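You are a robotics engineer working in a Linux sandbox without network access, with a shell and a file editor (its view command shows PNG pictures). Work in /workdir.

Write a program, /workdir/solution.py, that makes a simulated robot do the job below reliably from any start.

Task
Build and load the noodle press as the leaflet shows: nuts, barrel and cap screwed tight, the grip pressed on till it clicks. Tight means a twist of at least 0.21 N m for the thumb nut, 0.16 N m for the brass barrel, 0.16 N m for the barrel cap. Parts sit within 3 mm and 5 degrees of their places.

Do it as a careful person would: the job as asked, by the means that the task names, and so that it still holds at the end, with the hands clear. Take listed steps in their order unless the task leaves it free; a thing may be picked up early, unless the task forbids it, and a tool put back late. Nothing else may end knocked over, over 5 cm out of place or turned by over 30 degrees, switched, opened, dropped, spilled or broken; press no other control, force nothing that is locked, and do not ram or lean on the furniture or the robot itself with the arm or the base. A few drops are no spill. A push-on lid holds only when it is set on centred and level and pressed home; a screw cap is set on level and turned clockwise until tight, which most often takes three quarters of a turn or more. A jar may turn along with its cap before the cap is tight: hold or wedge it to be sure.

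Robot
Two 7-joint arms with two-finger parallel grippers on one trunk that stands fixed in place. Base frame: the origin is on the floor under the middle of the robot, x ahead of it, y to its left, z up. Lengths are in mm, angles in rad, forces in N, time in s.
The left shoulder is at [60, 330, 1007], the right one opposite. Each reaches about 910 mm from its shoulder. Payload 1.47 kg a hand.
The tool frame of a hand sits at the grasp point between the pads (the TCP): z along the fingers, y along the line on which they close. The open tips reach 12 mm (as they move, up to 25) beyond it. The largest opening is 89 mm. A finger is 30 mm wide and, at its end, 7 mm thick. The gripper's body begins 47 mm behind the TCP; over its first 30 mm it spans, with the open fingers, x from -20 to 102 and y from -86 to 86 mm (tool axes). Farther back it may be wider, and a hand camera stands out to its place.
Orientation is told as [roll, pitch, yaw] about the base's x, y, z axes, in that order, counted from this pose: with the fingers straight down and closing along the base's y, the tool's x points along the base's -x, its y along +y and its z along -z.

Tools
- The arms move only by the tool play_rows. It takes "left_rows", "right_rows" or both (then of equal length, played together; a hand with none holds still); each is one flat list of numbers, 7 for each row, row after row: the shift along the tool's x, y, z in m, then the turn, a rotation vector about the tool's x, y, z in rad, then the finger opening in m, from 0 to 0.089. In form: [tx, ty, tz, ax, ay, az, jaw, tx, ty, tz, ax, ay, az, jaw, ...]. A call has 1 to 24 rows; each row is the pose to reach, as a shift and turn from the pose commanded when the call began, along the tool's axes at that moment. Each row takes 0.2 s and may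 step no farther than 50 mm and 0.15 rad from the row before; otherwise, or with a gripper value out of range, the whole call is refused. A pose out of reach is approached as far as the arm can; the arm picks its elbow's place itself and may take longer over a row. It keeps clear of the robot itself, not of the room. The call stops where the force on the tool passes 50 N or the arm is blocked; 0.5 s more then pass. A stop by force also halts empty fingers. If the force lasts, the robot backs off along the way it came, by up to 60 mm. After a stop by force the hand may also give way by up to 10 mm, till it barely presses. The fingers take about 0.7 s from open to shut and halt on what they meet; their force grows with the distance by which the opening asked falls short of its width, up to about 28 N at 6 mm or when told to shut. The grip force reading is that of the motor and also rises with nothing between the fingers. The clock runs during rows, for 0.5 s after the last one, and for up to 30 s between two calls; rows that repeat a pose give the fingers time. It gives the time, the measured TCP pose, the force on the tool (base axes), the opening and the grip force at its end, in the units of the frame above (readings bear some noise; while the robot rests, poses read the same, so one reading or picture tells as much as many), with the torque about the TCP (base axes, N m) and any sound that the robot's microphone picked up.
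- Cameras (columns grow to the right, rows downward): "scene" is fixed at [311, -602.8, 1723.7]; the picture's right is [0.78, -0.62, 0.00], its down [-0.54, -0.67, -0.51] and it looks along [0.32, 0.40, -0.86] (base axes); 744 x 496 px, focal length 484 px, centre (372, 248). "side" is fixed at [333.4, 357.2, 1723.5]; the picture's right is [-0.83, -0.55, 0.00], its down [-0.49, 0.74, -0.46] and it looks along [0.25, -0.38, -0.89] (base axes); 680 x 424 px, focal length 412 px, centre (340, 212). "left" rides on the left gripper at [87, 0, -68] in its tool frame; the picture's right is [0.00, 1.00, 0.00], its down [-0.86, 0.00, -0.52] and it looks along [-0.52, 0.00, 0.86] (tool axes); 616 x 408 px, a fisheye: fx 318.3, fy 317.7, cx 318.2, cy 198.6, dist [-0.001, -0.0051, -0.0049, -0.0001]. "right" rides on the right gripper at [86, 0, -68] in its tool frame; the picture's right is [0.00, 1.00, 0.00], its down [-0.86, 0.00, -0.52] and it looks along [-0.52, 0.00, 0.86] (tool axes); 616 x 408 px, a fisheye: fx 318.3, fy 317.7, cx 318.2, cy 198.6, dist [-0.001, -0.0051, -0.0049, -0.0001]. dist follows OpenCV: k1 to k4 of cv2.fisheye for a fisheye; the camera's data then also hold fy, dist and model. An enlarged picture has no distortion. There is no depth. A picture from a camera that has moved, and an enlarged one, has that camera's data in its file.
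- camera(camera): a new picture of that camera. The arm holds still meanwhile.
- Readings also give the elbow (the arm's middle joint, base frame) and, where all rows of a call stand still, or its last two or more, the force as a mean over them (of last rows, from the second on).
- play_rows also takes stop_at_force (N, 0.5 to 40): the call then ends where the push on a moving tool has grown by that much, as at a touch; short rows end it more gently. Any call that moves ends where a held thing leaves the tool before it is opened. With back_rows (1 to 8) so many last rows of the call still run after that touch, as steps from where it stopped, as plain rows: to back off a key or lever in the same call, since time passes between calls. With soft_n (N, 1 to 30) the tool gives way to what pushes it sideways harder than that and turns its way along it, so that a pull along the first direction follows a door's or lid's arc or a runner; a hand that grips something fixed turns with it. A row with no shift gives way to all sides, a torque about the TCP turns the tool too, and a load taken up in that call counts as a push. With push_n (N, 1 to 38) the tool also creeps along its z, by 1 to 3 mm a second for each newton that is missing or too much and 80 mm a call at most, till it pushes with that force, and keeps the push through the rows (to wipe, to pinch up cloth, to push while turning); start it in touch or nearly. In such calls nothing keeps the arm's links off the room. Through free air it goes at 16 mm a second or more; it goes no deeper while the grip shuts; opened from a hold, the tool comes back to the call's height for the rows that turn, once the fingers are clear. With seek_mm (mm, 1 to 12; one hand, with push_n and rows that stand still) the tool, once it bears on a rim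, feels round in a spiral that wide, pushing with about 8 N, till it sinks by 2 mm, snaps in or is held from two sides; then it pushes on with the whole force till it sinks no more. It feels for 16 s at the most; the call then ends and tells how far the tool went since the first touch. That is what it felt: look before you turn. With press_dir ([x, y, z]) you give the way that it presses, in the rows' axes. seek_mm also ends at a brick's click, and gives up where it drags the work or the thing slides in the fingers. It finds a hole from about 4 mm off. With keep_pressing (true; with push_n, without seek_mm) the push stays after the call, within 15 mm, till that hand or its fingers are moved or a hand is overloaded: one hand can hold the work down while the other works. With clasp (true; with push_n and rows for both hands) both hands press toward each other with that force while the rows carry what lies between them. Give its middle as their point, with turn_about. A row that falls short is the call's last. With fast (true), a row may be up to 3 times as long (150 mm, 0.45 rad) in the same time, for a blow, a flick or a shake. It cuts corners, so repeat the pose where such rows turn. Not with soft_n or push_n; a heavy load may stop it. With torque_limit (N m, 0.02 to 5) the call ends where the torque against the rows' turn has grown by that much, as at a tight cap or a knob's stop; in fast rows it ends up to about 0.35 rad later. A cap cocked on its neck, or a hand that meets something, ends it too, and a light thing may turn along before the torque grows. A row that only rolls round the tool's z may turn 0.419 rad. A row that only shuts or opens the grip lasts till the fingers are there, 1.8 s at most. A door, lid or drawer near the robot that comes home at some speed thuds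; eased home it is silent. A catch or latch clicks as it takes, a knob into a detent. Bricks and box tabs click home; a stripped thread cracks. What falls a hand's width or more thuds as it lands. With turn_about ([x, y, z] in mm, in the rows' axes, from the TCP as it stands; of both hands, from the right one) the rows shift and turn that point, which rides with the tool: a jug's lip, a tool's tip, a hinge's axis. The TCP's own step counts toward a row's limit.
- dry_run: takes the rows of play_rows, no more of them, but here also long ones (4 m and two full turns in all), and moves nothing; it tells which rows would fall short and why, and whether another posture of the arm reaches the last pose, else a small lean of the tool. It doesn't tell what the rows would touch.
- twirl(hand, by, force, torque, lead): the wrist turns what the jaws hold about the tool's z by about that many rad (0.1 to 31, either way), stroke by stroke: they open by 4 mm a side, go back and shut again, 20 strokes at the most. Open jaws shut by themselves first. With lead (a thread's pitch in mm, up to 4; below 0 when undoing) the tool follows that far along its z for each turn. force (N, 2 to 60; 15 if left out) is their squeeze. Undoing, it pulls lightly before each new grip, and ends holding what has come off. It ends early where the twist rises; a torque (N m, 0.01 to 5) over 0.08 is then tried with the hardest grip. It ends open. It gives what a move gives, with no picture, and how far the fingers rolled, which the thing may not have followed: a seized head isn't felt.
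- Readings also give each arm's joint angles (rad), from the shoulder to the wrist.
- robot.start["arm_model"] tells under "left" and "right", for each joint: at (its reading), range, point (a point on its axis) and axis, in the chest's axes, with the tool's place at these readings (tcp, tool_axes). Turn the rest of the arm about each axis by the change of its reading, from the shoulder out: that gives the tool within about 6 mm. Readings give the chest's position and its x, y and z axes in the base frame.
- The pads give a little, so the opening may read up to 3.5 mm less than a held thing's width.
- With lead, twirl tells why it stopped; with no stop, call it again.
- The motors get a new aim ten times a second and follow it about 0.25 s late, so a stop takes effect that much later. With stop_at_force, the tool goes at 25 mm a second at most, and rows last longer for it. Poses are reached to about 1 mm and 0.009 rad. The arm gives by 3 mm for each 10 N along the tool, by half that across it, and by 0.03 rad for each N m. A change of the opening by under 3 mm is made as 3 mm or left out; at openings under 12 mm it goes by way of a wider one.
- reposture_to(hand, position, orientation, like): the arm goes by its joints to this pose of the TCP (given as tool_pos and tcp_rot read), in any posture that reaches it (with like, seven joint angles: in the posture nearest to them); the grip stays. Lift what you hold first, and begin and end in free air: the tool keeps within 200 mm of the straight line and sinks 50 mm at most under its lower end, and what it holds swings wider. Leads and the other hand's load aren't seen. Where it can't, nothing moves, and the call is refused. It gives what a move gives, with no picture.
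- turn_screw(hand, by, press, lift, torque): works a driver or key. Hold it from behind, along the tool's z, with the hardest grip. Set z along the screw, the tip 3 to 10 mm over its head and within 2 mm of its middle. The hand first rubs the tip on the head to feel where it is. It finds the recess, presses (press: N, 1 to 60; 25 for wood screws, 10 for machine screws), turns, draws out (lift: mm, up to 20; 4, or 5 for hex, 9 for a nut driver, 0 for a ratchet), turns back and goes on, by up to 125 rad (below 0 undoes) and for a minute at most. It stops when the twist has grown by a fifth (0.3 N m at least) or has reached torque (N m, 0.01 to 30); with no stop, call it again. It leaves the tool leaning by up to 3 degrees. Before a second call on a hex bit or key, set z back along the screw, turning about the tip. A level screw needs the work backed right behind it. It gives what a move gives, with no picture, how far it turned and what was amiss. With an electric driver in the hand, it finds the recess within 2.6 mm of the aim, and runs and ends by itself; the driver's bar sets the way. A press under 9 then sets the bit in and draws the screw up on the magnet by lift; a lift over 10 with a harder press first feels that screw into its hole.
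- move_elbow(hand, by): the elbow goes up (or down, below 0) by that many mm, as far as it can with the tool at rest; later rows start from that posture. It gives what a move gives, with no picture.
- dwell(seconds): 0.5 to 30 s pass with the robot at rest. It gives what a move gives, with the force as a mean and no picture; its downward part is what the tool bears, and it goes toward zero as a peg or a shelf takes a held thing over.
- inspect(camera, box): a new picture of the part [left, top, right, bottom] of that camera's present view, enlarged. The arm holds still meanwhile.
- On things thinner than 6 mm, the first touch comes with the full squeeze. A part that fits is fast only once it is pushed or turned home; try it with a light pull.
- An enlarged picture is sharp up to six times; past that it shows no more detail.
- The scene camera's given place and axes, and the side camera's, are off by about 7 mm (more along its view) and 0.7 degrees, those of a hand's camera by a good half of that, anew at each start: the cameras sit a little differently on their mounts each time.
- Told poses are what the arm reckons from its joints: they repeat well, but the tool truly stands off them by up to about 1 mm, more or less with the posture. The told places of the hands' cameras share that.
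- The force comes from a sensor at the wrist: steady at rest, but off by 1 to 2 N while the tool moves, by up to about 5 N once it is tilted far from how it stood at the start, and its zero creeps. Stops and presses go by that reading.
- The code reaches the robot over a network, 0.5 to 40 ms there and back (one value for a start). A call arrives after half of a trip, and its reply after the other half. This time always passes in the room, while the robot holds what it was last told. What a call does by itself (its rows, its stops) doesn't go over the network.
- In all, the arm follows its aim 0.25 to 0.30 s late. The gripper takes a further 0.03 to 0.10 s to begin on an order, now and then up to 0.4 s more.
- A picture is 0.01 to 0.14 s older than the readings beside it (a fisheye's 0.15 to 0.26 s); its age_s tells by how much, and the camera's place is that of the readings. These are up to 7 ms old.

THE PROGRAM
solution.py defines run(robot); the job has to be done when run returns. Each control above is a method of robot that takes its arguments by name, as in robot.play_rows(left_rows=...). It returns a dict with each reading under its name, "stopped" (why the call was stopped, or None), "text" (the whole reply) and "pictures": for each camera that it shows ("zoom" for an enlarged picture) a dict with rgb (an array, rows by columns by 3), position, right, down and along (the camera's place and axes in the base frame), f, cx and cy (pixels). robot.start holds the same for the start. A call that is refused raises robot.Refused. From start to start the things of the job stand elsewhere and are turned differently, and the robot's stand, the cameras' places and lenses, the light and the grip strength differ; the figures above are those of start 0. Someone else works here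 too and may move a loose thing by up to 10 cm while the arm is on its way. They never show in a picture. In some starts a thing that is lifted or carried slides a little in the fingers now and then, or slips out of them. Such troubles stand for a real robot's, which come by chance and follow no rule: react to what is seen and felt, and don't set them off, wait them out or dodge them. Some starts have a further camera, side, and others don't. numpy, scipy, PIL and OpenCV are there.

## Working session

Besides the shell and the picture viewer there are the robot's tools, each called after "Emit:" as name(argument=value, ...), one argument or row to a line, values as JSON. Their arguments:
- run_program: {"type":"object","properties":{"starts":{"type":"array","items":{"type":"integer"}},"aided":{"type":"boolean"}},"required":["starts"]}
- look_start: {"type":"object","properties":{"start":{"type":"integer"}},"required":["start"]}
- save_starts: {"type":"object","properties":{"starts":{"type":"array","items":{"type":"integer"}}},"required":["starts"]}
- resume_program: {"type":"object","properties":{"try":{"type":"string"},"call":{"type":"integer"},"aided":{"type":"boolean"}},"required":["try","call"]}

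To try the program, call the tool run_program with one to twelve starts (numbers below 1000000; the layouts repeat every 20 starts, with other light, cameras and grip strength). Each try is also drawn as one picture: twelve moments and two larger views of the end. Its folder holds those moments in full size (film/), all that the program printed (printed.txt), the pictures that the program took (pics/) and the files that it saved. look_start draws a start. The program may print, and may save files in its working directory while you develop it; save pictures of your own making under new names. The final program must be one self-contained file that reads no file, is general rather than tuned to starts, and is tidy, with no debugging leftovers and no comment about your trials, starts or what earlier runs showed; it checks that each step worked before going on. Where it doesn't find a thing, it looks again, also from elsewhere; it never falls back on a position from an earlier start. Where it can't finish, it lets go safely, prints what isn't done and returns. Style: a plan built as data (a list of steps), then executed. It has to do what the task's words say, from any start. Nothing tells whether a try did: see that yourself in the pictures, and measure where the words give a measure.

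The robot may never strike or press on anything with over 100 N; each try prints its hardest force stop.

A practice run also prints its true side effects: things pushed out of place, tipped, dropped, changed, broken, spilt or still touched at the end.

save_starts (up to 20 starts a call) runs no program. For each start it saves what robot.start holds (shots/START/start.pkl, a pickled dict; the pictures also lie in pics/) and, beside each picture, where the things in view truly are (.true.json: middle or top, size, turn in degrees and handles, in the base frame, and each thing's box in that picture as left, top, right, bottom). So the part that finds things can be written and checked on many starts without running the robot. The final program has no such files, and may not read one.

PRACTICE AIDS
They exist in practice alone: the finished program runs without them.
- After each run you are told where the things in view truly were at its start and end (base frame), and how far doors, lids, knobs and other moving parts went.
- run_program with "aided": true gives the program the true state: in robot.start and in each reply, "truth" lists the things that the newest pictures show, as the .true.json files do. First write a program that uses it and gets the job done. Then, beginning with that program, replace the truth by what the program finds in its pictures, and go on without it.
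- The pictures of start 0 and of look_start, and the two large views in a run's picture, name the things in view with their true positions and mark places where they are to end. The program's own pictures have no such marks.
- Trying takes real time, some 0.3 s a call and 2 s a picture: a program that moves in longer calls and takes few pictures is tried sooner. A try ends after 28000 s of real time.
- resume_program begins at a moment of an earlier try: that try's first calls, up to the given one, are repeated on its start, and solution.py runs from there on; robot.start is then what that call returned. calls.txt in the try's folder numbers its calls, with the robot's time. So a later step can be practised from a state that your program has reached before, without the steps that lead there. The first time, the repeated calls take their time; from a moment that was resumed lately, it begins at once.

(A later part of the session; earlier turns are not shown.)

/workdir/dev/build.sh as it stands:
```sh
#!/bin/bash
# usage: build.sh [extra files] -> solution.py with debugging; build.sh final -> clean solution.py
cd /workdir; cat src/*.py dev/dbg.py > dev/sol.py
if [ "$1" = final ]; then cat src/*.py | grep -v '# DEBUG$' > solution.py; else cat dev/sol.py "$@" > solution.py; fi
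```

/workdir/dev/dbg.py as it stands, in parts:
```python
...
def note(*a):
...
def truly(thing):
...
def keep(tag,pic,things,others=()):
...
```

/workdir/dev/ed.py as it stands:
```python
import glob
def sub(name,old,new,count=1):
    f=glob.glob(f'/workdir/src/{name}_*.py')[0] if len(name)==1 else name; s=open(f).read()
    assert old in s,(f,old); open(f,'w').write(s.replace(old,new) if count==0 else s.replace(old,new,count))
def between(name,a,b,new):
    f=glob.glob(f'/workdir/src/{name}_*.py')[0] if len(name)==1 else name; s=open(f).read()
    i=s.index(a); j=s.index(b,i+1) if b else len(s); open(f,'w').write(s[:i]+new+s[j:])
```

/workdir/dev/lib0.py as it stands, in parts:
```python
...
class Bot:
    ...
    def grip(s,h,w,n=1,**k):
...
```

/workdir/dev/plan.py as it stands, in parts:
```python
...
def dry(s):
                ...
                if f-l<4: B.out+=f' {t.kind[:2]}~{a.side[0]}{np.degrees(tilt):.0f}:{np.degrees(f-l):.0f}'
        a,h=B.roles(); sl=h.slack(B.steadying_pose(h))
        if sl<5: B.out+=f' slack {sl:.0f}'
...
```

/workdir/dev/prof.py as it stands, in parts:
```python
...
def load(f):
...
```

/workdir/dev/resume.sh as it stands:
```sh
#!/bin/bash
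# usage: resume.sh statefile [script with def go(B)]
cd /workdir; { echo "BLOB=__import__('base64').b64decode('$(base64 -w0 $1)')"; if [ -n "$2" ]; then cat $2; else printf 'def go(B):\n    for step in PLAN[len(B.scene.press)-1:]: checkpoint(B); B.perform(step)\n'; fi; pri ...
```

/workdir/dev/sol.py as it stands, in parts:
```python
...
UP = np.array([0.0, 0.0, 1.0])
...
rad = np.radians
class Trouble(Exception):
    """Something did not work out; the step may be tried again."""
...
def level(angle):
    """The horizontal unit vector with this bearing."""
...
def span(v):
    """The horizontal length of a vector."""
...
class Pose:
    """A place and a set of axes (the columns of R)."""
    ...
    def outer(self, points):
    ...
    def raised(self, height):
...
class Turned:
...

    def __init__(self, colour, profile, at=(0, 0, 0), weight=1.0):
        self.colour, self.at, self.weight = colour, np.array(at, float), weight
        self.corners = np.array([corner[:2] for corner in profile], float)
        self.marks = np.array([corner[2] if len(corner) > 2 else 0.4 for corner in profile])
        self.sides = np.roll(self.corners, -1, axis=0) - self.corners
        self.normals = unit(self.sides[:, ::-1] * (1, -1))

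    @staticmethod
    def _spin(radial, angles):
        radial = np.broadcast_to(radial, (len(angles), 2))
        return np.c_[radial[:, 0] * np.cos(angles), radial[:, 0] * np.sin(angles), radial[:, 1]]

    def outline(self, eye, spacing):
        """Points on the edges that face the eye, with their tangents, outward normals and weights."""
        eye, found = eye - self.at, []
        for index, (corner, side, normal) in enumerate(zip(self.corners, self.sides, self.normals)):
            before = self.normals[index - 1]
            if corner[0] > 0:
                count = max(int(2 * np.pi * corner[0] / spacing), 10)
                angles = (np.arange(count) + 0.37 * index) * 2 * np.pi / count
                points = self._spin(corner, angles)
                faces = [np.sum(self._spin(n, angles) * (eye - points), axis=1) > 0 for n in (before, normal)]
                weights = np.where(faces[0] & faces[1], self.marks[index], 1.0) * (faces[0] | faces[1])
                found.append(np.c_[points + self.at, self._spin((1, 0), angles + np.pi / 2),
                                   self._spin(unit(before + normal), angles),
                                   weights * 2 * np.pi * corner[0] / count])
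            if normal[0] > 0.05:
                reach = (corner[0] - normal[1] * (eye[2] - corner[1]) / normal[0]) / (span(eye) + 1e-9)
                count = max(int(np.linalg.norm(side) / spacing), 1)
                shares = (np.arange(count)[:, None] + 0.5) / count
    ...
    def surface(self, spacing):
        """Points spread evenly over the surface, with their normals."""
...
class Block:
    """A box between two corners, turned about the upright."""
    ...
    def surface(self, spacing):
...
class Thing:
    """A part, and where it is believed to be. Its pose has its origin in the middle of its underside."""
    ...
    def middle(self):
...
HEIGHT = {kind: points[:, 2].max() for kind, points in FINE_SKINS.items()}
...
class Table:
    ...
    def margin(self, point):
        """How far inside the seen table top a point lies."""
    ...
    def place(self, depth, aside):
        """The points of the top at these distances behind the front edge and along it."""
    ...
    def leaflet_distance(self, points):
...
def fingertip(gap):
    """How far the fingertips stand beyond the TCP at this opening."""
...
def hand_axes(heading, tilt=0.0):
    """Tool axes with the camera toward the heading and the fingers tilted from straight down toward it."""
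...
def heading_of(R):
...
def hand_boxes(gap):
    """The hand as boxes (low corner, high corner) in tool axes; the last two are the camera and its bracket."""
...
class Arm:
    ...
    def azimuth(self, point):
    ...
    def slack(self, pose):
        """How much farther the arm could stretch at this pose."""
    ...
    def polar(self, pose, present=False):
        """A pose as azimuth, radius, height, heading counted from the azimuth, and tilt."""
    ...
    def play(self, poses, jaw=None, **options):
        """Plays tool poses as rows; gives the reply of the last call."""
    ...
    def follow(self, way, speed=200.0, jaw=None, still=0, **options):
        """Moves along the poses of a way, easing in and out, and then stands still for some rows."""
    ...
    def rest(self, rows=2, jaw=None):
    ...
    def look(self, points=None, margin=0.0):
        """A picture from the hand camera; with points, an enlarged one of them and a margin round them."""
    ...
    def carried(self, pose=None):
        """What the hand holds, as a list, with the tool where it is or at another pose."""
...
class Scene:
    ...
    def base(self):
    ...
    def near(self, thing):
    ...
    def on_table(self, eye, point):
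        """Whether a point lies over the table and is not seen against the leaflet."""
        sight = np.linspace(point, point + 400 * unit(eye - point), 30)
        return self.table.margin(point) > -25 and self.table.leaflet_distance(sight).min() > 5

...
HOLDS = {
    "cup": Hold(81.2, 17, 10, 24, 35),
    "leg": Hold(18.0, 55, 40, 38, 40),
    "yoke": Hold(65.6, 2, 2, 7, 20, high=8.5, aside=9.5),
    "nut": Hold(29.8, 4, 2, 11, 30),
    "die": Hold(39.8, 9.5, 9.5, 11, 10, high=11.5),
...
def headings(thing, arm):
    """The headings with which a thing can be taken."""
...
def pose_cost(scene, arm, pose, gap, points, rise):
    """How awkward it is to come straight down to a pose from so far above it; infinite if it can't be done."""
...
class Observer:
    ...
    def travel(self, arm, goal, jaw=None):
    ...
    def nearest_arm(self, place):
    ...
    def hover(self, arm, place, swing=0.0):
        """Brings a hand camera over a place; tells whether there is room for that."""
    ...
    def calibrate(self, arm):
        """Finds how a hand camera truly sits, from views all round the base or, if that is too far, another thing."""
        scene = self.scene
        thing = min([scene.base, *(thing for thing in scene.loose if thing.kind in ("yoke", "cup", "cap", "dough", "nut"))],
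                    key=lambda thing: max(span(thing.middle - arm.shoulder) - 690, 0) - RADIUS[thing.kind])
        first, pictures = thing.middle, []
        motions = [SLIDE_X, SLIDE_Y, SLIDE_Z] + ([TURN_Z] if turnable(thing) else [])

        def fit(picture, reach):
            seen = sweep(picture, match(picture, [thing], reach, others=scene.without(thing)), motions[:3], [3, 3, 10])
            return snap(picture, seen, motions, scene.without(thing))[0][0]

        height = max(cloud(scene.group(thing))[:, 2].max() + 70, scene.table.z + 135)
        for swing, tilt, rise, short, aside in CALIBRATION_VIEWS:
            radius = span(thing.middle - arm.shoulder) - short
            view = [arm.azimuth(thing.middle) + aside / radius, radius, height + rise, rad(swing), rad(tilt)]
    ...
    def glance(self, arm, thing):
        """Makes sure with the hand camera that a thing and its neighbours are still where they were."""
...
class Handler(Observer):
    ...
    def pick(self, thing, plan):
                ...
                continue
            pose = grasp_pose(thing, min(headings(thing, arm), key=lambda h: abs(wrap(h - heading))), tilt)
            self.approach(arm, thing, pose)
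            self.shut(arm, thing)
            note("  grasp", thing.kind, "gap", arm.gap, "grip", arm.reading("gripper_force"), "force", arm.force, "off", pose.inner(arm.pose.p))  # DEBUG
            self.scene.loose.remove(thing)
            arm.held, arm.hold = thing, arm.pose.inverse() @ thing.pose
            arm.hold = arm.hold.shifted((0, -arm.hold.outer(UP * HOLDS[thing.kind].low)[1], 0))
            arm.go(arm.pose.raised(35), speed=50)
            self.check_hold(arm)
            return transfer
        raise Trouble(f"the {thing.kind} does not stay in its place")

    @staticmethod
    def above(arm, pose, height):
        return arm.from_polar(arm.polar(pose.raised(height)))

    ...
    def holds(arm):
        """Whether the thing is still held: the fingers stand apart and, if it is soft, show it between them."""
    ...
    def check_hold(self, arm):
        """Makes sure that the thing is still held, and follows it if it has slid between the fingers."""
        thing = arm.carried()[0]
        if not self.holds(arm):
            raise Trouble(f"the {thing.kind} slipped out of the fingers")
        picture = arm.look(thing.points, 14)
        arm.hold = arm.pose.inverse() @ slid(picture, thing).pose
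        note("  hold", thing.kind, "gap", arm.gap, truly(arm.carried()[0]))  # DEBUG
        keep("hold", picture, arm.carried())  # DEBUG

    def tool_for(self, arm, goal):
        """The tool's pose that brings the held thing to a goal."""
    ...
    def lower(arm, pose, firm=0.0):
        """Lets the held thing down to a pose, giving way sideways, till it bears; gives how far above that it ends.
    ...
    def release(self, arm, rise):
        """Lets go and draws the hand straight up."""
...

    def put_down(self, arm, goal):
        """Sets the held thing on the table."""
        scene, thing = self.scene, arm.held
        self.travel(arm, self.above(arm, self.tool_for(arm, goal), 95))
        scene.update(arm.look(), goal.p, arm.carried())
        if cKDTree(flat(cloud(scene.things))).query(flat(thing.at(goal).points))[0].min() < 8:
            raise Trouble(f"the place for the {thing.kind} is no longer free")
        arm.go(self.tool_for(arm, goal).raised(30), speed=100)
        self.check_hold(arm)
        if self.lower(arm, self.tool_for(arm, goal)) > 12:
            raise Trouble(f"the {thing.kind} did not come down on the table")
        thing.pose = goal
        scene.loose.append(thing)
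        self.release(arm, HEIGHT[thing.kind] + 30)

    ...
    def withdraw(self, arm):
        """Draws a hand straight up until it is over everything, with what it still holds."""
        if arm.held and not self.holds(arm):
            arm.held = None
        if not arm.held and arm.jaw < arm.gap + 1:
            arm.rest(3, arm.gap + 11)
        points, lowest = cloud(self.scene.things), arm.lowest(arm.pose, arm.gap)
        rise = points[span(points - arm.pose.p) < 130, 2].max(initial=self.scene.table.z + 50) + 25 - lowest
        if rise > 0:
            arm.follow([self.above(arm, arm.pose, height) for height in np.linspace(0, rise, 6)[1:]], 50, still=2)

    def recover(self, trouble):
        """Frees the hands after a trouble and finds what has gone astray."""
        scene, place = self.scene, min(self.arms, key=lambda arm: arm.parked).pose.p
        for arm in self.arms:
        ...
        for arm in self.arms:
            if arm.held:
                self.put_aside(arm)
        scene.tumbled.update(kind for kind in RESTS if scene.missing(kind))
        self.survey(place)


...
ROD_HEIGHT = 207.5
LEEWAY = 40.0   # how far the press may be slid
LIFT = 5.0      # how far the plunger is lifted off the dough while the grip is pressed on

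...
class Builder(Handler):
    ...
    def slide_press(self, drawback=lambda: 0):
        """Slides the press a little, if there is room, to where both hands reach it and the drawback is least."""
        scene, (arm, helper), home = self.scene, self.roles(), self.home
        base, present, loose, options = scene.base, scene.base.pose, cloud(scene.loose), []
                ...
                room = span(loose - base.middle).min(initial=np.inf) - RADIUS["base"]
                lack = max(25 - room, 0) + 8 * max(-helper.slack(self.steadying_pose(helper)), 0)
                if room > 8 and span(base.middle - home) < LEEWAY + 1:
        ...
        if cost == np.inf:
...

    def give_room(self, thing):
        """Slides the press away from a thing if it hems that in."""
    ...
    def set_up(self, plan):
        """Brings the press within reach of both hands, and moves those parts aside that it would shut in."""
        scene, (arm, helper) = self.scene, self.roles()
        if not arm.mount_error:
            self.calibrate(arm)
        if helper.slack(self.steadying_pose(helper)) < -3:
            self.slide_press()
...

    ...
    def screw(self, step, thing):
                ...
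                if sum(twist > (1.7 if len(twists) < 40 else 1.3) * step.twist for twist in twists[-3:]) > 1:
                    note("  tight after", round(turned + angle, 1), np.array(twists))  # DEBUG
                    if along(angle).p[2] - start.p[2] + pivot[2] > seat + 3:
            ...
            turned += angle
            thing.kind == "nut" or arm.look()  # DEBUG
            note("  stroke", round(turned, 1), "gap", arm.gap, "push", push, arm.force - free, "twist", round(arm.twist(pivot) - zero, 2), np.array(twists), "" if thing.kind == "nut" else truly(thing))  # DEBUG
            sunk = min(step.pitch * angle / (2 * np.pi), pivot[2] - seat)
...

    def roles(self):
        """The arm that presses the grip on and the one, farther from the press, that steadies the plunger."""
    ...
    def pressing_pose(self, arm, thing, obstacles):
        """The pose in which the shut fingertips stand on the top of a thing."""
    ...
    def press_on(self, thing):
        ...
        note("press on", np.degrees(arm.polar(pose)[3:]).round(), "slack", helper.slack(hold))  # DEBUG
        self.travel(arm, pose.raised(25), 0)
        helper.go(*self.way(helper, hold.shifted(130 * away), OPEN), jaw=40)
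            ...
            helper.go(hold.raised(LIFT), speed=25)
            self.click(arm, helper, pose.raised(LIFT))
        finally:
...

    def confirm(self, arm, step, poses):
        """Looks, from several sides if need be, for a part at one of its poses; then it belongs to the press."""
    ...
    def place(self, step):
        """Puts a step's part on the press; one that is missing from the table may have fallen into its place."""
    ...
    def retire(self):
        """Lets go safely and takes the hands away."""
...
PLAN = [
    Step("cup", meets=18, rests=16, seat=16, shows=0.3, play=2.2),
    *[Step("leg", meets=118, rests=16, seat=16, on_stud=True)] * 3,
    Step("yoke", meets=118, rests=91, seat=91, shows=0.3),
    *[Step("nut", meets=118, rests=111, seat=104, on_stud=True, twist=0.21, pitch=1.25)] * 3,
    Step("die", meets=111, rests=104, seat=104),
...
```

```bash
cd /workdir; awk '/pick cup/{f=1} /==== step 1/{f=0} f' runs/027_start102/log.txt | grep -v "update\|measure" | sed 's/joints.*//' | cut -c1-150 | head -75; grep "calibrated" runs/027_start110/log.txt | cut -c1-330
```

```text
[53 139s] pick cup right cost 28 swing, tilt [0. 5.]
[54 144s]   travel right [ 793. -340.  872.] 
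[57 147s]   travel right [ 795. -339.  792.] 
[60 150s]   grasp cup gap 79.9 grip 27.7 force [-0.6  0.7 -0.5] off [-0.1 -0.4 -0.1]
[62 152s]   hold cup gap 79.9 (belief-truth [1.  0.5 0.7] z[775.0, 806.0] yaw -130.0 tilt 0)
[63 156s]   travel right [ 653. -201.  915.] 
[65 156s]   press [ 0.12 -0.11] 0.74 -88.9 (belief-truth [-0.1  0.1  0. ] z[740.0, 858.0] yaw -89.0 tilt 0)
[66 156s]   hold cup gap 79.7 (belief-truth [1.5 1.2 0.3] z[879.0, 919.0] yaw -66.0 tilt 5)
[71 168s]   lower: above 2.7 aside [ 1.1  -0.39] push [-0.2  0.1  1.4] True
[72 169s]   lower: above 2.5 aside [-0.1  -0.59] push [-0.2  0.2  1.1] True
[73 170s]   lower: above 2.7 aside [ 1.2  -0.59] push [-0.5 -0.1  1. ] True
[73 170s]   rests at [ 1.27 -0.66 18.7 ] short 2.7
[74 170s]   stuck (belief-truth [2.2 1.5 0.3] z[754.0, 794.0] yaw -66.0 tilt 5)
[76 176s]   travel right [ 653. -202.  915.] 
[78 176s]   press [ 0.2  -0.15] 0.72 -88.9 (belief-truth [-0.1  0.1  0. ] z[740.0, 858.0] yaw -89.0 tilt 0)
[79 176s]   hold cup gap 79.7 (belief-truth [1.1 0.5 0.2] z[877.0, 919.0] yaw -66.0 tilt 5)
[84 187s]   lower: above 5.1 aside [ 0.65 -0.  ] push [-0.8 -0.4  1. ] True
[85 189s]   lower: above 5.3 aside [1.15 0.1 ] push [-0.4 -0.6  0.7] True
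[85 189s]   rests at [ 0.5   0.99 21.3 ] short 5.3
[86 206s]    > play_rows the right tool went since the first touch: [5.0, -1.8, 0.0]
[87 207s]   lower: above 5.1 aside [-0.4 -0.2] push [-1.1 -3.4 -5.8] True
[88 208s]   lower: above 4.9 aside [0.66 0.71] push [-0.4 -3.1 -7. ] True
[88 208s]   sought; rests at [ 5.98 -0.64 20.9 ] short 4.9
[89 208s]   stuck (belief-truth [2.7 0.5 0.5] z[752.0, 799.0] yaw -66.0 tilt 8)
[91 214s]   travel right [ 653. -202.  915.] 
[93 214s]   press [-0.  0.] 0.72 -88.9 (belief-truth [-0.2  0.   0. ] z[740.0, 858.0] yaw -89.0 tilt 0)
[94 214s]   hold cup gap 78.8 (belief-truth [2.4 0.2 0.5] z[873.0, 922.0] yaw -66.0 tilt 9)
[98 224s]   lower: above 5.2 aside [ 0.62 -0.16] push [0.2 0.  1.4] True
[99 226s]   lower: above 5.0 aside [0.22 0.74] push [0.1 0.2 1.5] True
[100 227s]   lower: above 5.3 aside [ 0.62 -0.26] push [-0.2 -0.3  1.1] True
[100 227s]   rests at [-0.07 -1.27 21.3 ] short 5.3
[101 244s]    > play_rows the right tool went since the first touch: [-5.3, 1.8, -0.3]
[102 246s]   lower: above 4.8 aside [0.1 0.2] push [-0.6  2.2 -6.9] True
[103 247s]   lower: above 5.0 aside [ 0.89 -0.23] push [ 0.4  1.9 -7.2] True
[103 247s]   sought; rests at [-4.42  0.87 21.  ] short 5.0
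[104 247s]   stuck (belief-truth [2.3 0.9 0.6] z[752.0, 800.0] yaw -65.0 tilt 9)
[106 252s]   travel right [ 653. -202.  915.] 
[108 252s]   press [ 0.1  -0.09] 0.71 -88.9 (belief-truth [-0.2  0.4  0. ] z[740.0, 858.0] yaw -89.0 tilt 0)
[109 252s]   hold cup gap 78.8 (belief-truth [2.8 0.4 0.1] z[873.0, 922.0] yaw -66.0 tilt 9)
[114 264s]   lower: above 5.0 aside [0.17 0.14] push [0.5 0.2 1.2] True
[115 265s]   lower: above 5.0 aside [0.17 0.14] push [-0.4  0.1  1.5] True
[115 265s]   rests at [ 1.46  0.07 21.  ] short 5.0
[116 282s]    > play_rows the right tool went since the first touch: [1.9, 5.7, -0.1]
[117 284s]   lower: above 4.9 aside [ 0.6 -1. ] push [ 2.9 -0.4 -6.7] True
[118 285s]   lower: above 5.1 aside [-0.83 -1.14] push [ 3.  -0.9 -6.8] True
[118 285s]   sought; rests at [ 4.24  3.76 21.1 ] short 5.1
[119 285s]   stuck (belief-truth [3.  1.3 0.7] z[752.0, 801.0] yaw -66.0 tilt 9)
[120 288s] TROUBLE the cup does not go into its place
[122 295s]   travel right [ 740. -541.  867.] 
[125 297s]   hold cup gap 78.8 (belief-truth [ 1.2 -2.5  0.8] z[761.0, 810.0] yaw -150.0 tilt 9)
[126 301s]   lower: above 4.7 aside [ 0.67 -0.13] push [-0.3  0.4  2. ] False
[127 302s]   lower: above 4.7 aside [ 0.57 -0.03] push [0.3 0.2 1.2] True
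[128 303s]   lower: above 4.7 aside [ 0.77 -0.13] push [0.7 0.  1. ] True
[130 307s] pick cup right cost 23 swing, tilt [0. 0.]
[131 311s]   travel right [ 738. -541.  872.] 
[134 314s]   travel right [ 740. -540.  791.] 
[137 316s]   grasp cup gap 80.5 grip 27.9 force [0.4 0.3 1.7] off [-0.11 -0.1  -0.45]
[139 318s]   hold cup gap 80.5 (belief-truth [1.5 0.1 0.1] z[774.0, 806.0] yaw -149.0 tilt 0)
[140 323s]   travel right [ 653. -153.  915.] 
[142 323s]   press [-0.29  0.19] 0.74 -88.9 (belief-truth [0.3 0.2 0. ] z[740.0, 858.0] yaw -89.0 tilt 0)
[143 323s]   hold cup gap 79.9 (belief-truth [ 1.3 -0.7  0.7] z[882.0, 914.0] yaw 177.0 tilt 0)
[148 335s]   lower: above 0.2 aside [ 0.08 -0.51] push [ 0.1 -0.1  0.4] True
[148 335s]   rests at [ 0.07 -0.51 16.2 ] short 0.2
[151 339s]   press [-0.45 -0.06] 0.75 -88.8 (belief-truth [-0.2  0.2  0. ] z[740.0, 858.0] yaw -89.0 tilt 0)
[152 339s]   confirm cup [ 0.19 -0.52] 0.74 (belief-truth [-0.2  0.2 -0.4] z[756.0, 787.0] yaw 177.0 tilt 0)
[31 60s] calibrated right on base [-2.38  2.36  2.15] [-0.11 -0.13  0.1 ] miss 0.23 z 740.2 (belief-truth [0.7 0.4 0.2] z[740.0, 858.0] yaw -90.0 tilt 0) [ 0.1 -0.1  0.2] [-0.1  0.2  0.3] [ 0.  -0.1 -0. ] [0.  0.1 0.1] [0.1 0.  0.1] [0. 0. 0.] [-0.1 -0.1 -0.1]
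[102 192s] calibrated left on yoke [ 2.29 -0.52 -2.99] [0.03 0.78 0.06] miss 0.62 z 740.2 (belief-truth [ 1.2 -0.6  0.2] z[740.0, 760.0] yaw -145.0 tilt 0) [0.2 0.5 1.1] [ 0.2 -0.4  0.9] [-0.4  0.7 -0.2] [0.3 0.8 0.7] [-0.   0.3  0.4] [-1.3 -0.7 -1.6] [ 0.3 -0.1  0.9]
[120 229s] calibrated left on yoke [ 3.47  0.02 -1.93] [0.22 0.31 0.21] miss 0.26 z 739.8 (belief-truth [ 1.5 -0.6 -0.2] z[740.0, 760.0] yaw -145.0 tilt 0) [0.1 0.1 0.4] [ 0.2 -0.2 -0. ] [-0.   0.1 -0.2] [ 0.   0.1 -0.2] [-0.1  0.   0.3] [-0.2 -0.   0.2] [-0.3 -0.4  0.3]
```

```bash
cd /workdir; ls pics | head -20; ls runs | head -12; ls runs/002*/ | head -20; ls runs/002*/pics | head; grep -h calibrated runs/02*/log.txt | sed 's/.*calibrated \([a-z]*\) on \([a-z]*\).*miss \([0-9.]*\).*/\1 \2 \3/' | sort -k3 | tr '\n' ';'
```

```text
002_start0
003_start0
004_start0
005_start10
006_start21
006_start24
006_start26
006_start28
006_start29
006_start31
007_start3
008_start40
calls.txt
film
film.png
pics
printed.txt
solution.py
000_left.json
000_left.png
000_right.json
000_right.png
000_scene.json
000_scene.png
000_side.json
000_side.png
001_zoom.json
001_zoom.png
left yoke 0.2;left yoke 0.22;left yoke 0.22;right base 0.22;right base 0.22;right base 0.23;right base 0.23;right base 0.23;right base 0.23;right base 0.23;right base 0.24;right base 0.24;right base 0.24;left yoke 0.25;left yoke 0.25;right base 0.25;left yoke 0.26;left yoke 0.26;right base 0.26;right base 0.26;right base 0.26;right base 0.26;left yoke 0.27;right base 0.27;right base 0.27;left yoke 0.28;left yoke 0.29;left base 0.31;right base 0.31;right base 0.48;left yoke 0.62;
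```

```bash
cd /workdir; ls runs/001*/pics 2>/dev/null| head -50; ls runs/002_start0/pics/*.png | wc -l; cut -c1-120 runs/002_start0/calls.txt | head -12; python - <<'E'
from PIL import Image
im=Image.open('/workdir/runs/002_start0/pics/001_zoom.png'); print(im.size)
E
```

```text
9
1 0.1 s inspect
2 0.1 s inspect
3 0.1 s inspect
4 0.1 s inspect
5 0.1 s inspect
(744, 496)
```

View /workdir/runs/002_start0/pics/001_zoom.png

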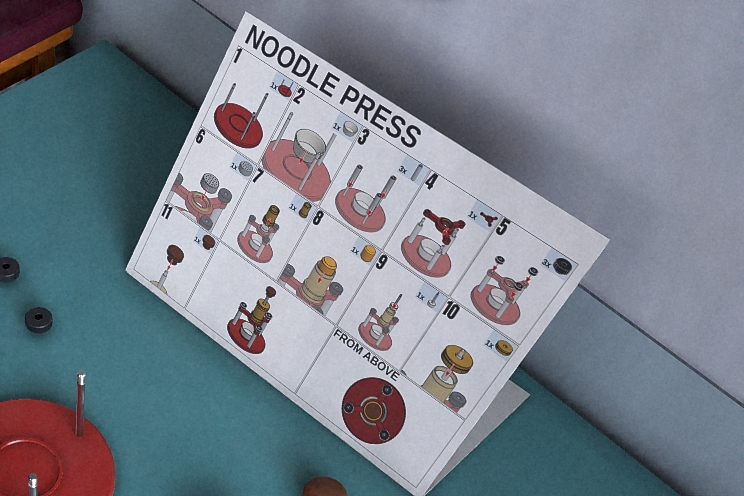

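```bash
cd /workdir/dev; cat > /tmp/e.py <<'E'
from ed import *
between('k','    @staticmethod\n    def click(','    def confirm(','''    @staticmethod
    def click(arm, pose):
        """Pushes down in small steps till a click is heard."""
        free = arm.force
        arm.go(pose.raised(4), speed=50)
        while (arm.force - free)[2] < 38 and arm.pose.p[2] > pose.p[2] - LIFT - 10:
            reply = arm.play([arm.pose.raised(-1.5)])
            note("  push", (arm.pose.p - pose.p), reply.get("heard"), reply["left_ft_force"], reply["right_ft_force"])  # DEBUG
            if any(sound in str(reply.get("heard")) for sound in ("snap", "click")):
                return
            if reply["stopped"]:
                break
        raise Trouble("the grip does not click")

''')
sub('k','self.click(arm, helper, pose.raised(LIFT))','self.click(arm, pose.raised(LIFT))')
sub('k','LIFT = 5.0 ','LIFT = 7.0 ')
sub('j','''            arm.go(arm.pose.raised(35), speed=50)
            self.check_hold(arm)
            return transfer
''','''            arm.go(arm.pose.raised(35), speed=50)
            if self.check_hold(arm) < 6:
                return transfer
            self.set_down(arm, thing.pose)
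''')
sub('j','''        """Makes sure that the thing is still held, and follows it if it has slid between the fingers."""''','''        """Makes sure that the thing is still held; follows it if it has slid between the fingers, and gives how far."""''')
sub('j','''        keep("hold", picture, arm.carried())  # DEBUG
''','''        keep("hold", picture, arm.carried())  # DEBUG
        return thing.middle[2] - arm.carried()[0].middle[2]
''')
sub('j','''        self.check_hold(arm)
        if self.lower(arm, self.tool_for(arm, goal)) > 12:
            raise Trouble(f"the {thing.kind} did not come down on the table")
        thing.pose = goal
        scene.loose.append(thing)
        self.release(arm, HEIGHT[thing.kind] + 30)
''','''        self.check_hold(arm)
        self.set_down(arm, goal)
''')
sub('j','''    def put_down(self, arm, goal):
        """Sets the held thing on the table."""
''','''    def set_down(self, arm, goal):
        """Lets the held thing down on the place right under it."""
        thing = arm.held
        if self.lower(arm, self.tool_for(arm, goal)) > 12:
            raise Trouble(f"the {thing.kind} did not come down on the table")
        thing.pose = goal
        self.scene.loose.append(thing)
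        self.release(arm, HEIGHT[thing.kind] + 30)

    def put_down(self, arm, goal):
        """Carries the held thing to a place on the table."""
''')
sub('j','''        if arm.held and not self.holds(arm):
            arm.held = None
''','''        if arm.held:
            arm.rest()
            arm.held = arm.held if self.holds(arm) else None
''')
sub('k','''        scene = self.scene
        neighbours = sorted((other for other in scene.near(thing) if other in scene.loose and other.kind in HOLDS),
                            key=lambda other: span(other.middle - thing.middle))
        if not plan():
            self.give_room(thing)
''','''        scene, arm = self.scene, self.nearest_arm(thing.middle)
        if plan():
            return plan
        if self.hover(arm, thing.middle):
            self.glance(arm, thing)
        self.give_room(thing)
        neighbours = sorted((other for other in scene.near(thing) if other in scene.loose and other.kind in HOLDS),
                            key=lambda other: span(other.middle - thing.middle))
''')
sub('g','self.table.margin(point) > -25','self.table.margin(point) > -12')
E
python - < /tmp/e.py; cat > x3.py <<'E'
def go(B):
    st=PLAN[-1]; B.place(st); arm,helper=B.roles(); t=B.scene.press[-1]
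    pose=B.pressing_pose(arm,t,np.zeros((0,3))); B.travel(arm,pose.raised(25),0); free=arm.force
    for F in (8,12,16,22,30):
        arm.go(pose.raised(2),speed=25)
        while (arm.force-free)[2]<F and arm.pose.p[2]>pose.p[2]-25:
            r=arm.play([arm.pose.raised(-1.5)])
            if r.get('heard'): print('heard',r['heard'],(arm.force-free)[2])
        d=(arm.pose.p-pose.p)[2]; f=(arm.force-free)[2]
        arm.follow([pose.raised(45)],25); arm.go(pose.raised(30),speed=50); arm.rest(10); arm.look()
        print(F,round(f,1),round(d,1),truly(t),truly(B.scene.press[-3]))
    B.retire()
E
ls ../runs/027_start117/state13*; ./resume.sh $(ls /workdir/runs/027_start117/state13*) dev/x3.py
```

```text
../runs/027_start117/state13_645.pkl
/workdir/runs/027_start117/state13_645.pkl
```

Emit:
resume_program(
  try="027_start117",
  call=645,
  aided=true,
)

```text
start 117: the program ran to its end; ended at 1251 s after 121 calls; force stops 0; side effects: none; picture: runs/028_start117/film.png
truly, at the start (base frame, mm): press base middle [477.0, -507.0, 799.0], turned -138.0 degrees; catching cup middle [608.0, -611.0, 756.0], turned 139.0 degrees; press yoke middle [663.0, -354.0, 750.0], turned -84.0 degrees; press leg middle [741.0, -168.0, 787.0], turned -155.0 degrees; press leg middle [762.0, -214.0, 787.0], turned -155.0 degrees; press leg middle [783.0, -259.0, 787.0], turned -155.0 degrees; noodle die middle [332.0, -626.0, 748.0], turned -155.0 degrees; dough roll middle [271.0, -701.0, 757.0], turned -19.0 degrees; press plunger middle [360.0, -431.0, 783.0], turned -49.0 degrees; thumb nut middle [505.0, -311.0, 748.0], turned -8.0 degrees; thumb nut middle [572.0, -243.0, 748.0], turned -12.0 degrees; thumb nut middle [624.0, -197.0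, 748.0], turned 44.0 degrees; brass barrel middle [152.0, -777.0, 767.0], turned 34.0 degrees; barrel cap middle [503.0, -713.0, 748.0], turned -24.0 degrees; plunger grip middle [236.0, -634.0, 755.0], turned 48.0 degrees
truly, at the end (base frame, mm): press base middle [482.0, -485.0, 799.0], turned -139.0 degrees; catching cup middle [482.0, -483.0, 772.0], turned -57.0 degrees; press yoke middle [494.0, -498.0, 841.0], turned -140.0 degrees; press leg middle [528.0, -540.0, 793.0], turned -133.0 degrees; press leg middle [411.0, -498.0, 793.0], turned -138.0 degrees; press leg middle [506.0, -417.0, 793.0], turned -176.0 degrees; noodle die middle [482.0, -485.0, 852.0], turned -131.0 degrees; dough roll middle [483.0, -487.0, 876.0], turned 14.0 degrees; press plunger middle [482.0, -485.0, 936.0], turned -26.0 degrees; thumb nut middle [529.0, -539.0, 852.0], turned -52.0 degrees; thumb nut middle [411.0, -498.0, 852.0], turned -62.0 degrees; thumb nut middle [505.0, -417.0, 852.0], turned 3.0 degrees; brass barrel middle [482.0, -484.0, 882.0], turned 124.0 degrees; barrel cap middle [482.0, -484.0, 918.0], turned -124.0 degrees; plunger grip middle [482.0, -485.0, 983.0], turned 91.0 degrees
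8 8.9 -6.8 (belief-truth [-0.4  0.4 -0.5] z[971.0, 1002.0] yaw 91.0 tilt 0) (belief-truth [-0.3  0.4  0.5] z[895.0, 982.0] yaw -26.0 tilt 0)
heard snap 17.5
12 17.5 -6.6 (belief-truth [-1.4  0.4  3.5] z[968.0, 999.0] yaw 91.0 tilt 0) (belief-truth [-1.3  0.4  2.5] z[893.0, 980.0] yaw -26.0 tilt 0)
16 17.4 -3.5 (belief-truth [-2.4  0.4  3.5] z[968.0, 999.0] yaw 91.0 tilt 0) (belief-truth [-2.3  0.4  2.5] z[893.0, 980.0] yaw -26.0 tilt 0)
22 22.3 -3.5 (belief-truth [-2.4  0.4  3.5] z[968.0, 999.0] yaw 91.0 tilt 0) (belief-truth [-2.3  0.4  2.5] z[893.0, 980.0] yaw -26.0 tilt 0)
30 30.9 -3.7 (belief-truth [-1.4  0.4  3.5] z[968.0, 999.0] yaw 91.0 tilt 0) (belief-truth [-1.3  0.4  2.5] z[893.0, 980.0] yaw -26.0 tilt 0)
```

```bash
cd /workdir/dev; cat > /tmp/e.py <<'E'
from ed import *
sub('g','''        return self.table.margin(point) > -12 and self.table.leaflet_distance(sight).min() > 5''','''        return table.margin(point) > -25 and point @ table.inward > table.front - 8 and table.leaflet_distance(sight).min() > 5''')
sub('g','''        sight = np.linspace(point, point + 400''','''        table, sight = self.table, np.linspace(point, point + 400''')
between('k','    def roles(self)','        self.travel(arm, pose.raised(25), 0)','''    def near_and_far(self):
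        """The two arms by their distance from the press."""
        return sorted(self.arms, key=lambda arm: span(self.scene.base.middle - arm.shoulder))

    def far_slack(self):
        """How much reach the farther arm has to spare at the plunger."""
        far = self.near_and_far()[1]
        return far.slack(self.steadying_pose(far))

    def steadying_pose(self, arm, swing=0.0):
        """The pose in which a hand holds the plunger's rod from the side, between the cap and the grip."""
        rod = self.scene.base.pose.outer(UP * ROD_HEIGHT)
        R = hand_axes(arm.azimuth(rod) + swing, rad(75))
        return Pose(rod - R[:, 2] * (fingertip(HOLDS["plunger"].width) - 10), R)

    def pressing_pose(self, arm, thing, obstacles):
        """The pose in which the shut fingertips stand on the top of a thing; failing that, their edge does."""
        def pose(heading, tilt):
            R = hand_axes(heading, rad(tilt))
            return Pose(thing.pose.outer(UP * HEIGHT[thing.kind]) - R @ (-15 if tilt else 0, 0, fingertip(0)), R)

        options = [(pose_cost(self.scene, arm, pose(heading, tilt), 0, obstacles, 25) + tilt, heading, tilt)
                   for heading, tilt in itertools.product(headings(thing, arm), range(0, 31, 5))]
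        cost, heading, tilt = min(options)
        return pose(heading, tilt) if cost < np.inf else pose(arm.azimuth(thing.middle), 80)

    def press_on(self, thing):
        """Presses the grip home while the other hand holds the plunger up, so that the dough is spared the push.

        The farther arm holds, unless it would be stretched too far to bear the load.
        """
        (arm, helper), swing = self.near_and_far(), 0.0
        if self.far_slack() < 60:
            arm, helper, swing = helper, arm, -np.sign(arm.shoulder[1]) * rad(75)
        hold = self.steadying_pose(helper, swing)
        away = -level(heading_of(hold.R))
        hand = np.vstack([Block("", *box).surface(12)[:, :3] for box in hand_boxes(40)[-5:]])
        pose = self.pressing_pose(arm, thing, hold.outer(hand))
        note("press on", np.degrees(arm.polar(pose)[3:]).round(), "slack", helper.slack(hold), arm.slack(pose.raised(25)))  # DEBUG
''')
sub('k','scene, (arm, helper), home = self.scene, self.roles(), self.home','scene, arm, home = self.scene, self.near_and_far()[0], self.home')
sub('k','8 * max(-helper.slack(self.steadying_pose(helper)), 0)','8 * max(-self.far_slack(), 0)')
sub('k','scene, (arm, helper) = self.scene, self.roles()','scene, arm = self.scene, self.near_and_far()[0]')
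sub('k','if helper.slack(self.steadying_pose(helper)) < -3:','if self.far_slack() < -3:')
sub('plan.py','a,h=B.roles(); sl=h.slack(B.steadying_pose(h))','sl=B.far_slack()')
E
python - < /tmp/e.py; ./build.sh; cat > /tmp/t.py <<'E'
from plan import *
for s in range(20):
    B=dry(s); S=B.scene; n,f=B.near_and_far(); g=Thing('grip',S.base.pose.raised(231))
    def pose(t):
        R=hand_axes(f.azimuth(g.middle),rad(t)); return Pose(g.pose.outer(UP*31)-R@(-15,0,fingertip(0)),R)
    print(s,n.side,S.base.middle[:2],round(span(g.middle-n.shoulder)),round(B.far_slack()),[round(f.slack(pose(t).raised(20))) for t in (60,70,75,80,85)])
E
OMP_NUM_THREADS=1 python - < /tmp/t.py; grep -h "  push .*snap" ../runs/01*/log.txt | sed 's/.*snap//' | cut -c1-30 | tr '\n' ' '
```

```text
0 right [ 675. -100.] 657 160 [147, 165, 169, 169, 167]
1 right [ 422. -503.] 401 3 [-8, 8, 11, 11, 9]
2 right [ 675. -150.] 641 131 [118, 135, 139, 140, 137]
3 right [662. -65.] 658 190 [177, 195, 199, 200, 197]
4 right [687. -43.] 689 181 [168, 186, 190, 190, 188]
5 right [ 675. -100.] 656 160 [147, 165, 169, 169, 167]
6 right [671. -91.] 656 168 [155, 173, 177, 178, 175]
7 right [691. -55.] 688 171 [158, 176, 180, 181, 178]
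8 right [ 675. -150.] 641 130 [118, 135, 139, 140, 137]
9 right [608. -41.] 620 247 [234, 253, 257, 258, 255]
10 right [ 675. -150.] 641 130 [118, 135, 139, 140, 137]
11 right [655. -45.] 660 206 [193, 212, 216, 216, 214]
12 right [680. -53.] 679 181 [168, 186, 190, 191, 188]
13 right [646. -99.] 630 184 [171, 189, 193, 193, 191]
14 right [ 503. -505.] 476 -34 [-45, -29, -26, -25, -28]
15 right [704. -59.] 699 158 [145, 163, 167, 167, 165]
16 right [631. -40.] 640 229 [216, 234, 239, 239, 237]
17 right [ 477. -507.] 453 -24 [-35, -19, -16, -15, -18]
18 right [676. -99.] 658 160 [147, 164, 168, 169, 166]
19 right [ 677. -149.] 643 129 [117, 134, 138, 139, 136]
 [ 0.9  0.7 -1.1] 43.2  [ 0.3 -0.3 -0.1] 43.7  [ 0.2 -0.7 -1.6] 42.9  [ 0.3  0.1 -1.1] 43.7  [ 0.6  0.3 -0.4] 43.7  [ 0.1  1.1 -1.4] 43.2  [ 0.1  0.3 -1.1] 43.0  [ 0.  -1.1 -1.3] 43.3  [ 2.4 -1.  -0.9] 43.7 
```

```bash
cd /workdir/dev; ./resume.sh $(ls /workdir/runs/027_start117/state13*)
```

```text
/workdir/runs/027_start117/state13_645.pkl
```

Emit:
resume_program(
  try="027_start117",
  call=645,
  aided=true,
)

```text
start 117: the program ran to its end; ended at 1202 s after 58 calls; force stops 0; side effects: none; picture: runs/029_start117/film.png
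truly, at the start (base frame, mm): press base middle [477.0, -507.0, 799.0], turned -138.0 degrees; catching cup middle [608.0, -611.0, 756.0], turned 139.0 degrees; press yoke middle [663.0, -354.0, 750.0], turned -84.0 degrees; press leg middle [741.0, -168.0, 787.0], turned -155.0 degrees; press leg middle [762.0, -214.0, 787.0], turned -155.0 degrees; press leg middle [783.0, -259.0, 787.0], turned -155.0 degrees; noodle die middle [332.0, -626.0, 748.0], turned -155.0 degrees; dough roll middle [271.0, -701.0, 757.0], turned -19.0 degrees; press plunger middle [360.0, -431.0, 783.0], turned -49.0 degrees; thumb nut middle [505.0, -311.0, 748.0], turned -8.0 degrees; thumb nut middle [572.0, -243.0, 748.0], turned -12.0 degrees; thumb nut middle [624.0, -197.0, 748.0], turned 44.0 degrees; brass barrel middle [152.0, -777.0, 767.0], turned 34.0 degrees; barrel cap middle [503.0, -713.0, 748.0], turned -24.0 degrees; plunger grip middle [236.0, -634.0, 755.0], turned 48.0 degrees
truly, at the end (base frame, mm): press base middle [482.0, -485.0, 799.0], turned -139.0 degrees; catching cup middle [482.0, -483.0, 772.0], turned -57.0 degrees; press yoke middle [494.0, -498.0, 841.0], turned -140.0 degrees; press leg middle [528.0, -540.0, 793.0], turned -133.0 degrees; press leg middle [411.0, -498.0, 793.0], turned -138.0 degrees; press leg middle [506.0, -417.0, 793.0], turned -176.0 degrees; press plunger middle [481.0, -484.0, 939.0], turned -25.0 degrees; thumb nut middle [529.0, -539.0, 852.0], turned -52.0 degrees; thumb nut middle [411.0, -498.0, 852.0], turned -62.0 degrees; thumb nut middle [505.0, -417.0, 852.0], turned 3.0 degrees; brass barrel middle [482.0, -484.0, 882.0], turned 124.0 degrees; barrel cap middle [482.0, -484.0, 918.0], turned -124.0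 degrees; plunger grip middle [481.0, -484.0, 986.0], turned 92.0 degrees; noodle press leaflet middle [663.0, -807.0, 873.0], turned -130.0 degrees
```

```bash
cd /workdir; awk '/press on/{f=1} f' runs/029_start117/log.txt | cut -c1-160
```

```text
[673 1149s] press on [-0. 80.] slack 222.1193275440528 2.794727671433634
[675 1158s]    > reposture_to 
[677 1166s]   travel left [ 471. -466. 1046.] joints [ 1.09  1.2  -0.05  0.74 -0.18 -0.18  0.21] off [-1.1 -0.5 -0.4]
[683 1181s]   steadied [-0.12  0.41 -0.25] 10.8 [ 0.  -0.9  0.6] [-0.29  0.3  -0.68  2.17  1.27  1.72 -2.5 ]
[686 1184s]   push [ 0.28 -0.08  2.81] None [0.1, 0.7, 1.6] [-0.6, -0.7, -0.1]
[687 1185s]   push [ 0.08 -0.08  0.71] None [0.3, 0.8, 1.5] [-0.5, -0.7, -0.2]
[688 1186s]   push [ 0.18 -0.18 -0.29] None [0.4, 0.9, 3.9] [-0.5, -0.5, -2.7]
[689 1187s]   push [ 0.18 -0.18 -0.39] None [0.5, 0.9, 4.8] [-0.5, -1.2, -4.0]
[690 1188s]   push [ 0.18 -0.18 -0.59] None [0.5, 0.8, 5.6] [-0.4, -1.1, -4.2]
[691 1189s]   push [ 0.28  0.02 -0.59] None [0.4, 0.8, 6.8] [-0.4, -0.8, -5.3]
[692 1190s]   push [ 0.18  0.02 -0.79] None [0.4, 0.6, 7.5] [-0.6, -1.0, -6.2]
[693 1190s]   push [ 0.18  0.12 -0.99] None [0.5, 0.8, 8.3] [-0.4, -0.9, -6.8]
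[694 1191s]   push [-0.02  0.32 -1.39] None [0.6, 0.7, 9.4] [-0.5, -1.0, -8.2]
[695 1192s]   push [-0.02  0.42 -1.59] None [0.8, 0.7, 10.1] [-0.5, -0.9, -8.6]
[696 1192s]   push [-0.12  0.52 -1.69] None [0.8, 0.8, 10.8] [-0.2, -0.8, -9.6]
[697 1193s]   push [-0.12  0.52 -1.89] None [0.9, 0.7, 11.5] [-0.7, -1.1, -10.3]
[698 1194s]   push [-0.02  0.42 -2.69] None [1.2, 0.6, 13.0] [-0.6, -1.0, -11.6]
[699 1195s]    > play_rows heard: snap
[699 1195s]   push [ 0.18  0.62 -3.39] snap [1.5, 1.2, 13.3] [-0.9, -1.0, -12.5]
[701 1198s]   lets go [-0.22 -0.25  2.44] [-0.5 -0.9  0. ]
```

```bash
cd /workdir/dev; python - <<'E'
from ed import *
sub('k','* rad(75)\n        hold','* rad(60)\n        hold')
sub('k','''            thing.kind == "nut" or arm.look()  # DEBUG\n''','')
sub('k',''', np.array(twists), "" if thing.kind == "nut" else truly(thing))  # DEBUG''',', np.array(twists))  # DEBUG')
E
./build.sh; cat > chk.py <<'E'
import glob,re,sys
for f in sorted(glob.glob(f'/workdir/runs/{int(sys.argv[1]):03d}_*/log.txt')):
    print('==',f.split('/')[-2]); kind=None; last=''
    for l in open(f):
        l=l.strip(); t=l.split(']')[0]+']'
        if m:=re.search(r'\] pick (\w+)',l): kind=m[1]
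        if m:=re.search(r'rests at .* short (\S+)',l):
            if float(m[1])>2.5 or 'sought' in l: print('  ',t,kind,'sought' if 'sought' in l else 'stuck',m[1])
        elif 'SLID' in l or 'missed' in l or 'slide press' in l or 'blocked' in l or 'crack' in l or 'thud' in l: print('  ',l[:110])
        elif m:=re.search(r'  push .*snap \[.*, (\S+)\] \[.*, (\S+)\]',l): print('   click',m[1],m[2])
E
```

```text
(no output)
```

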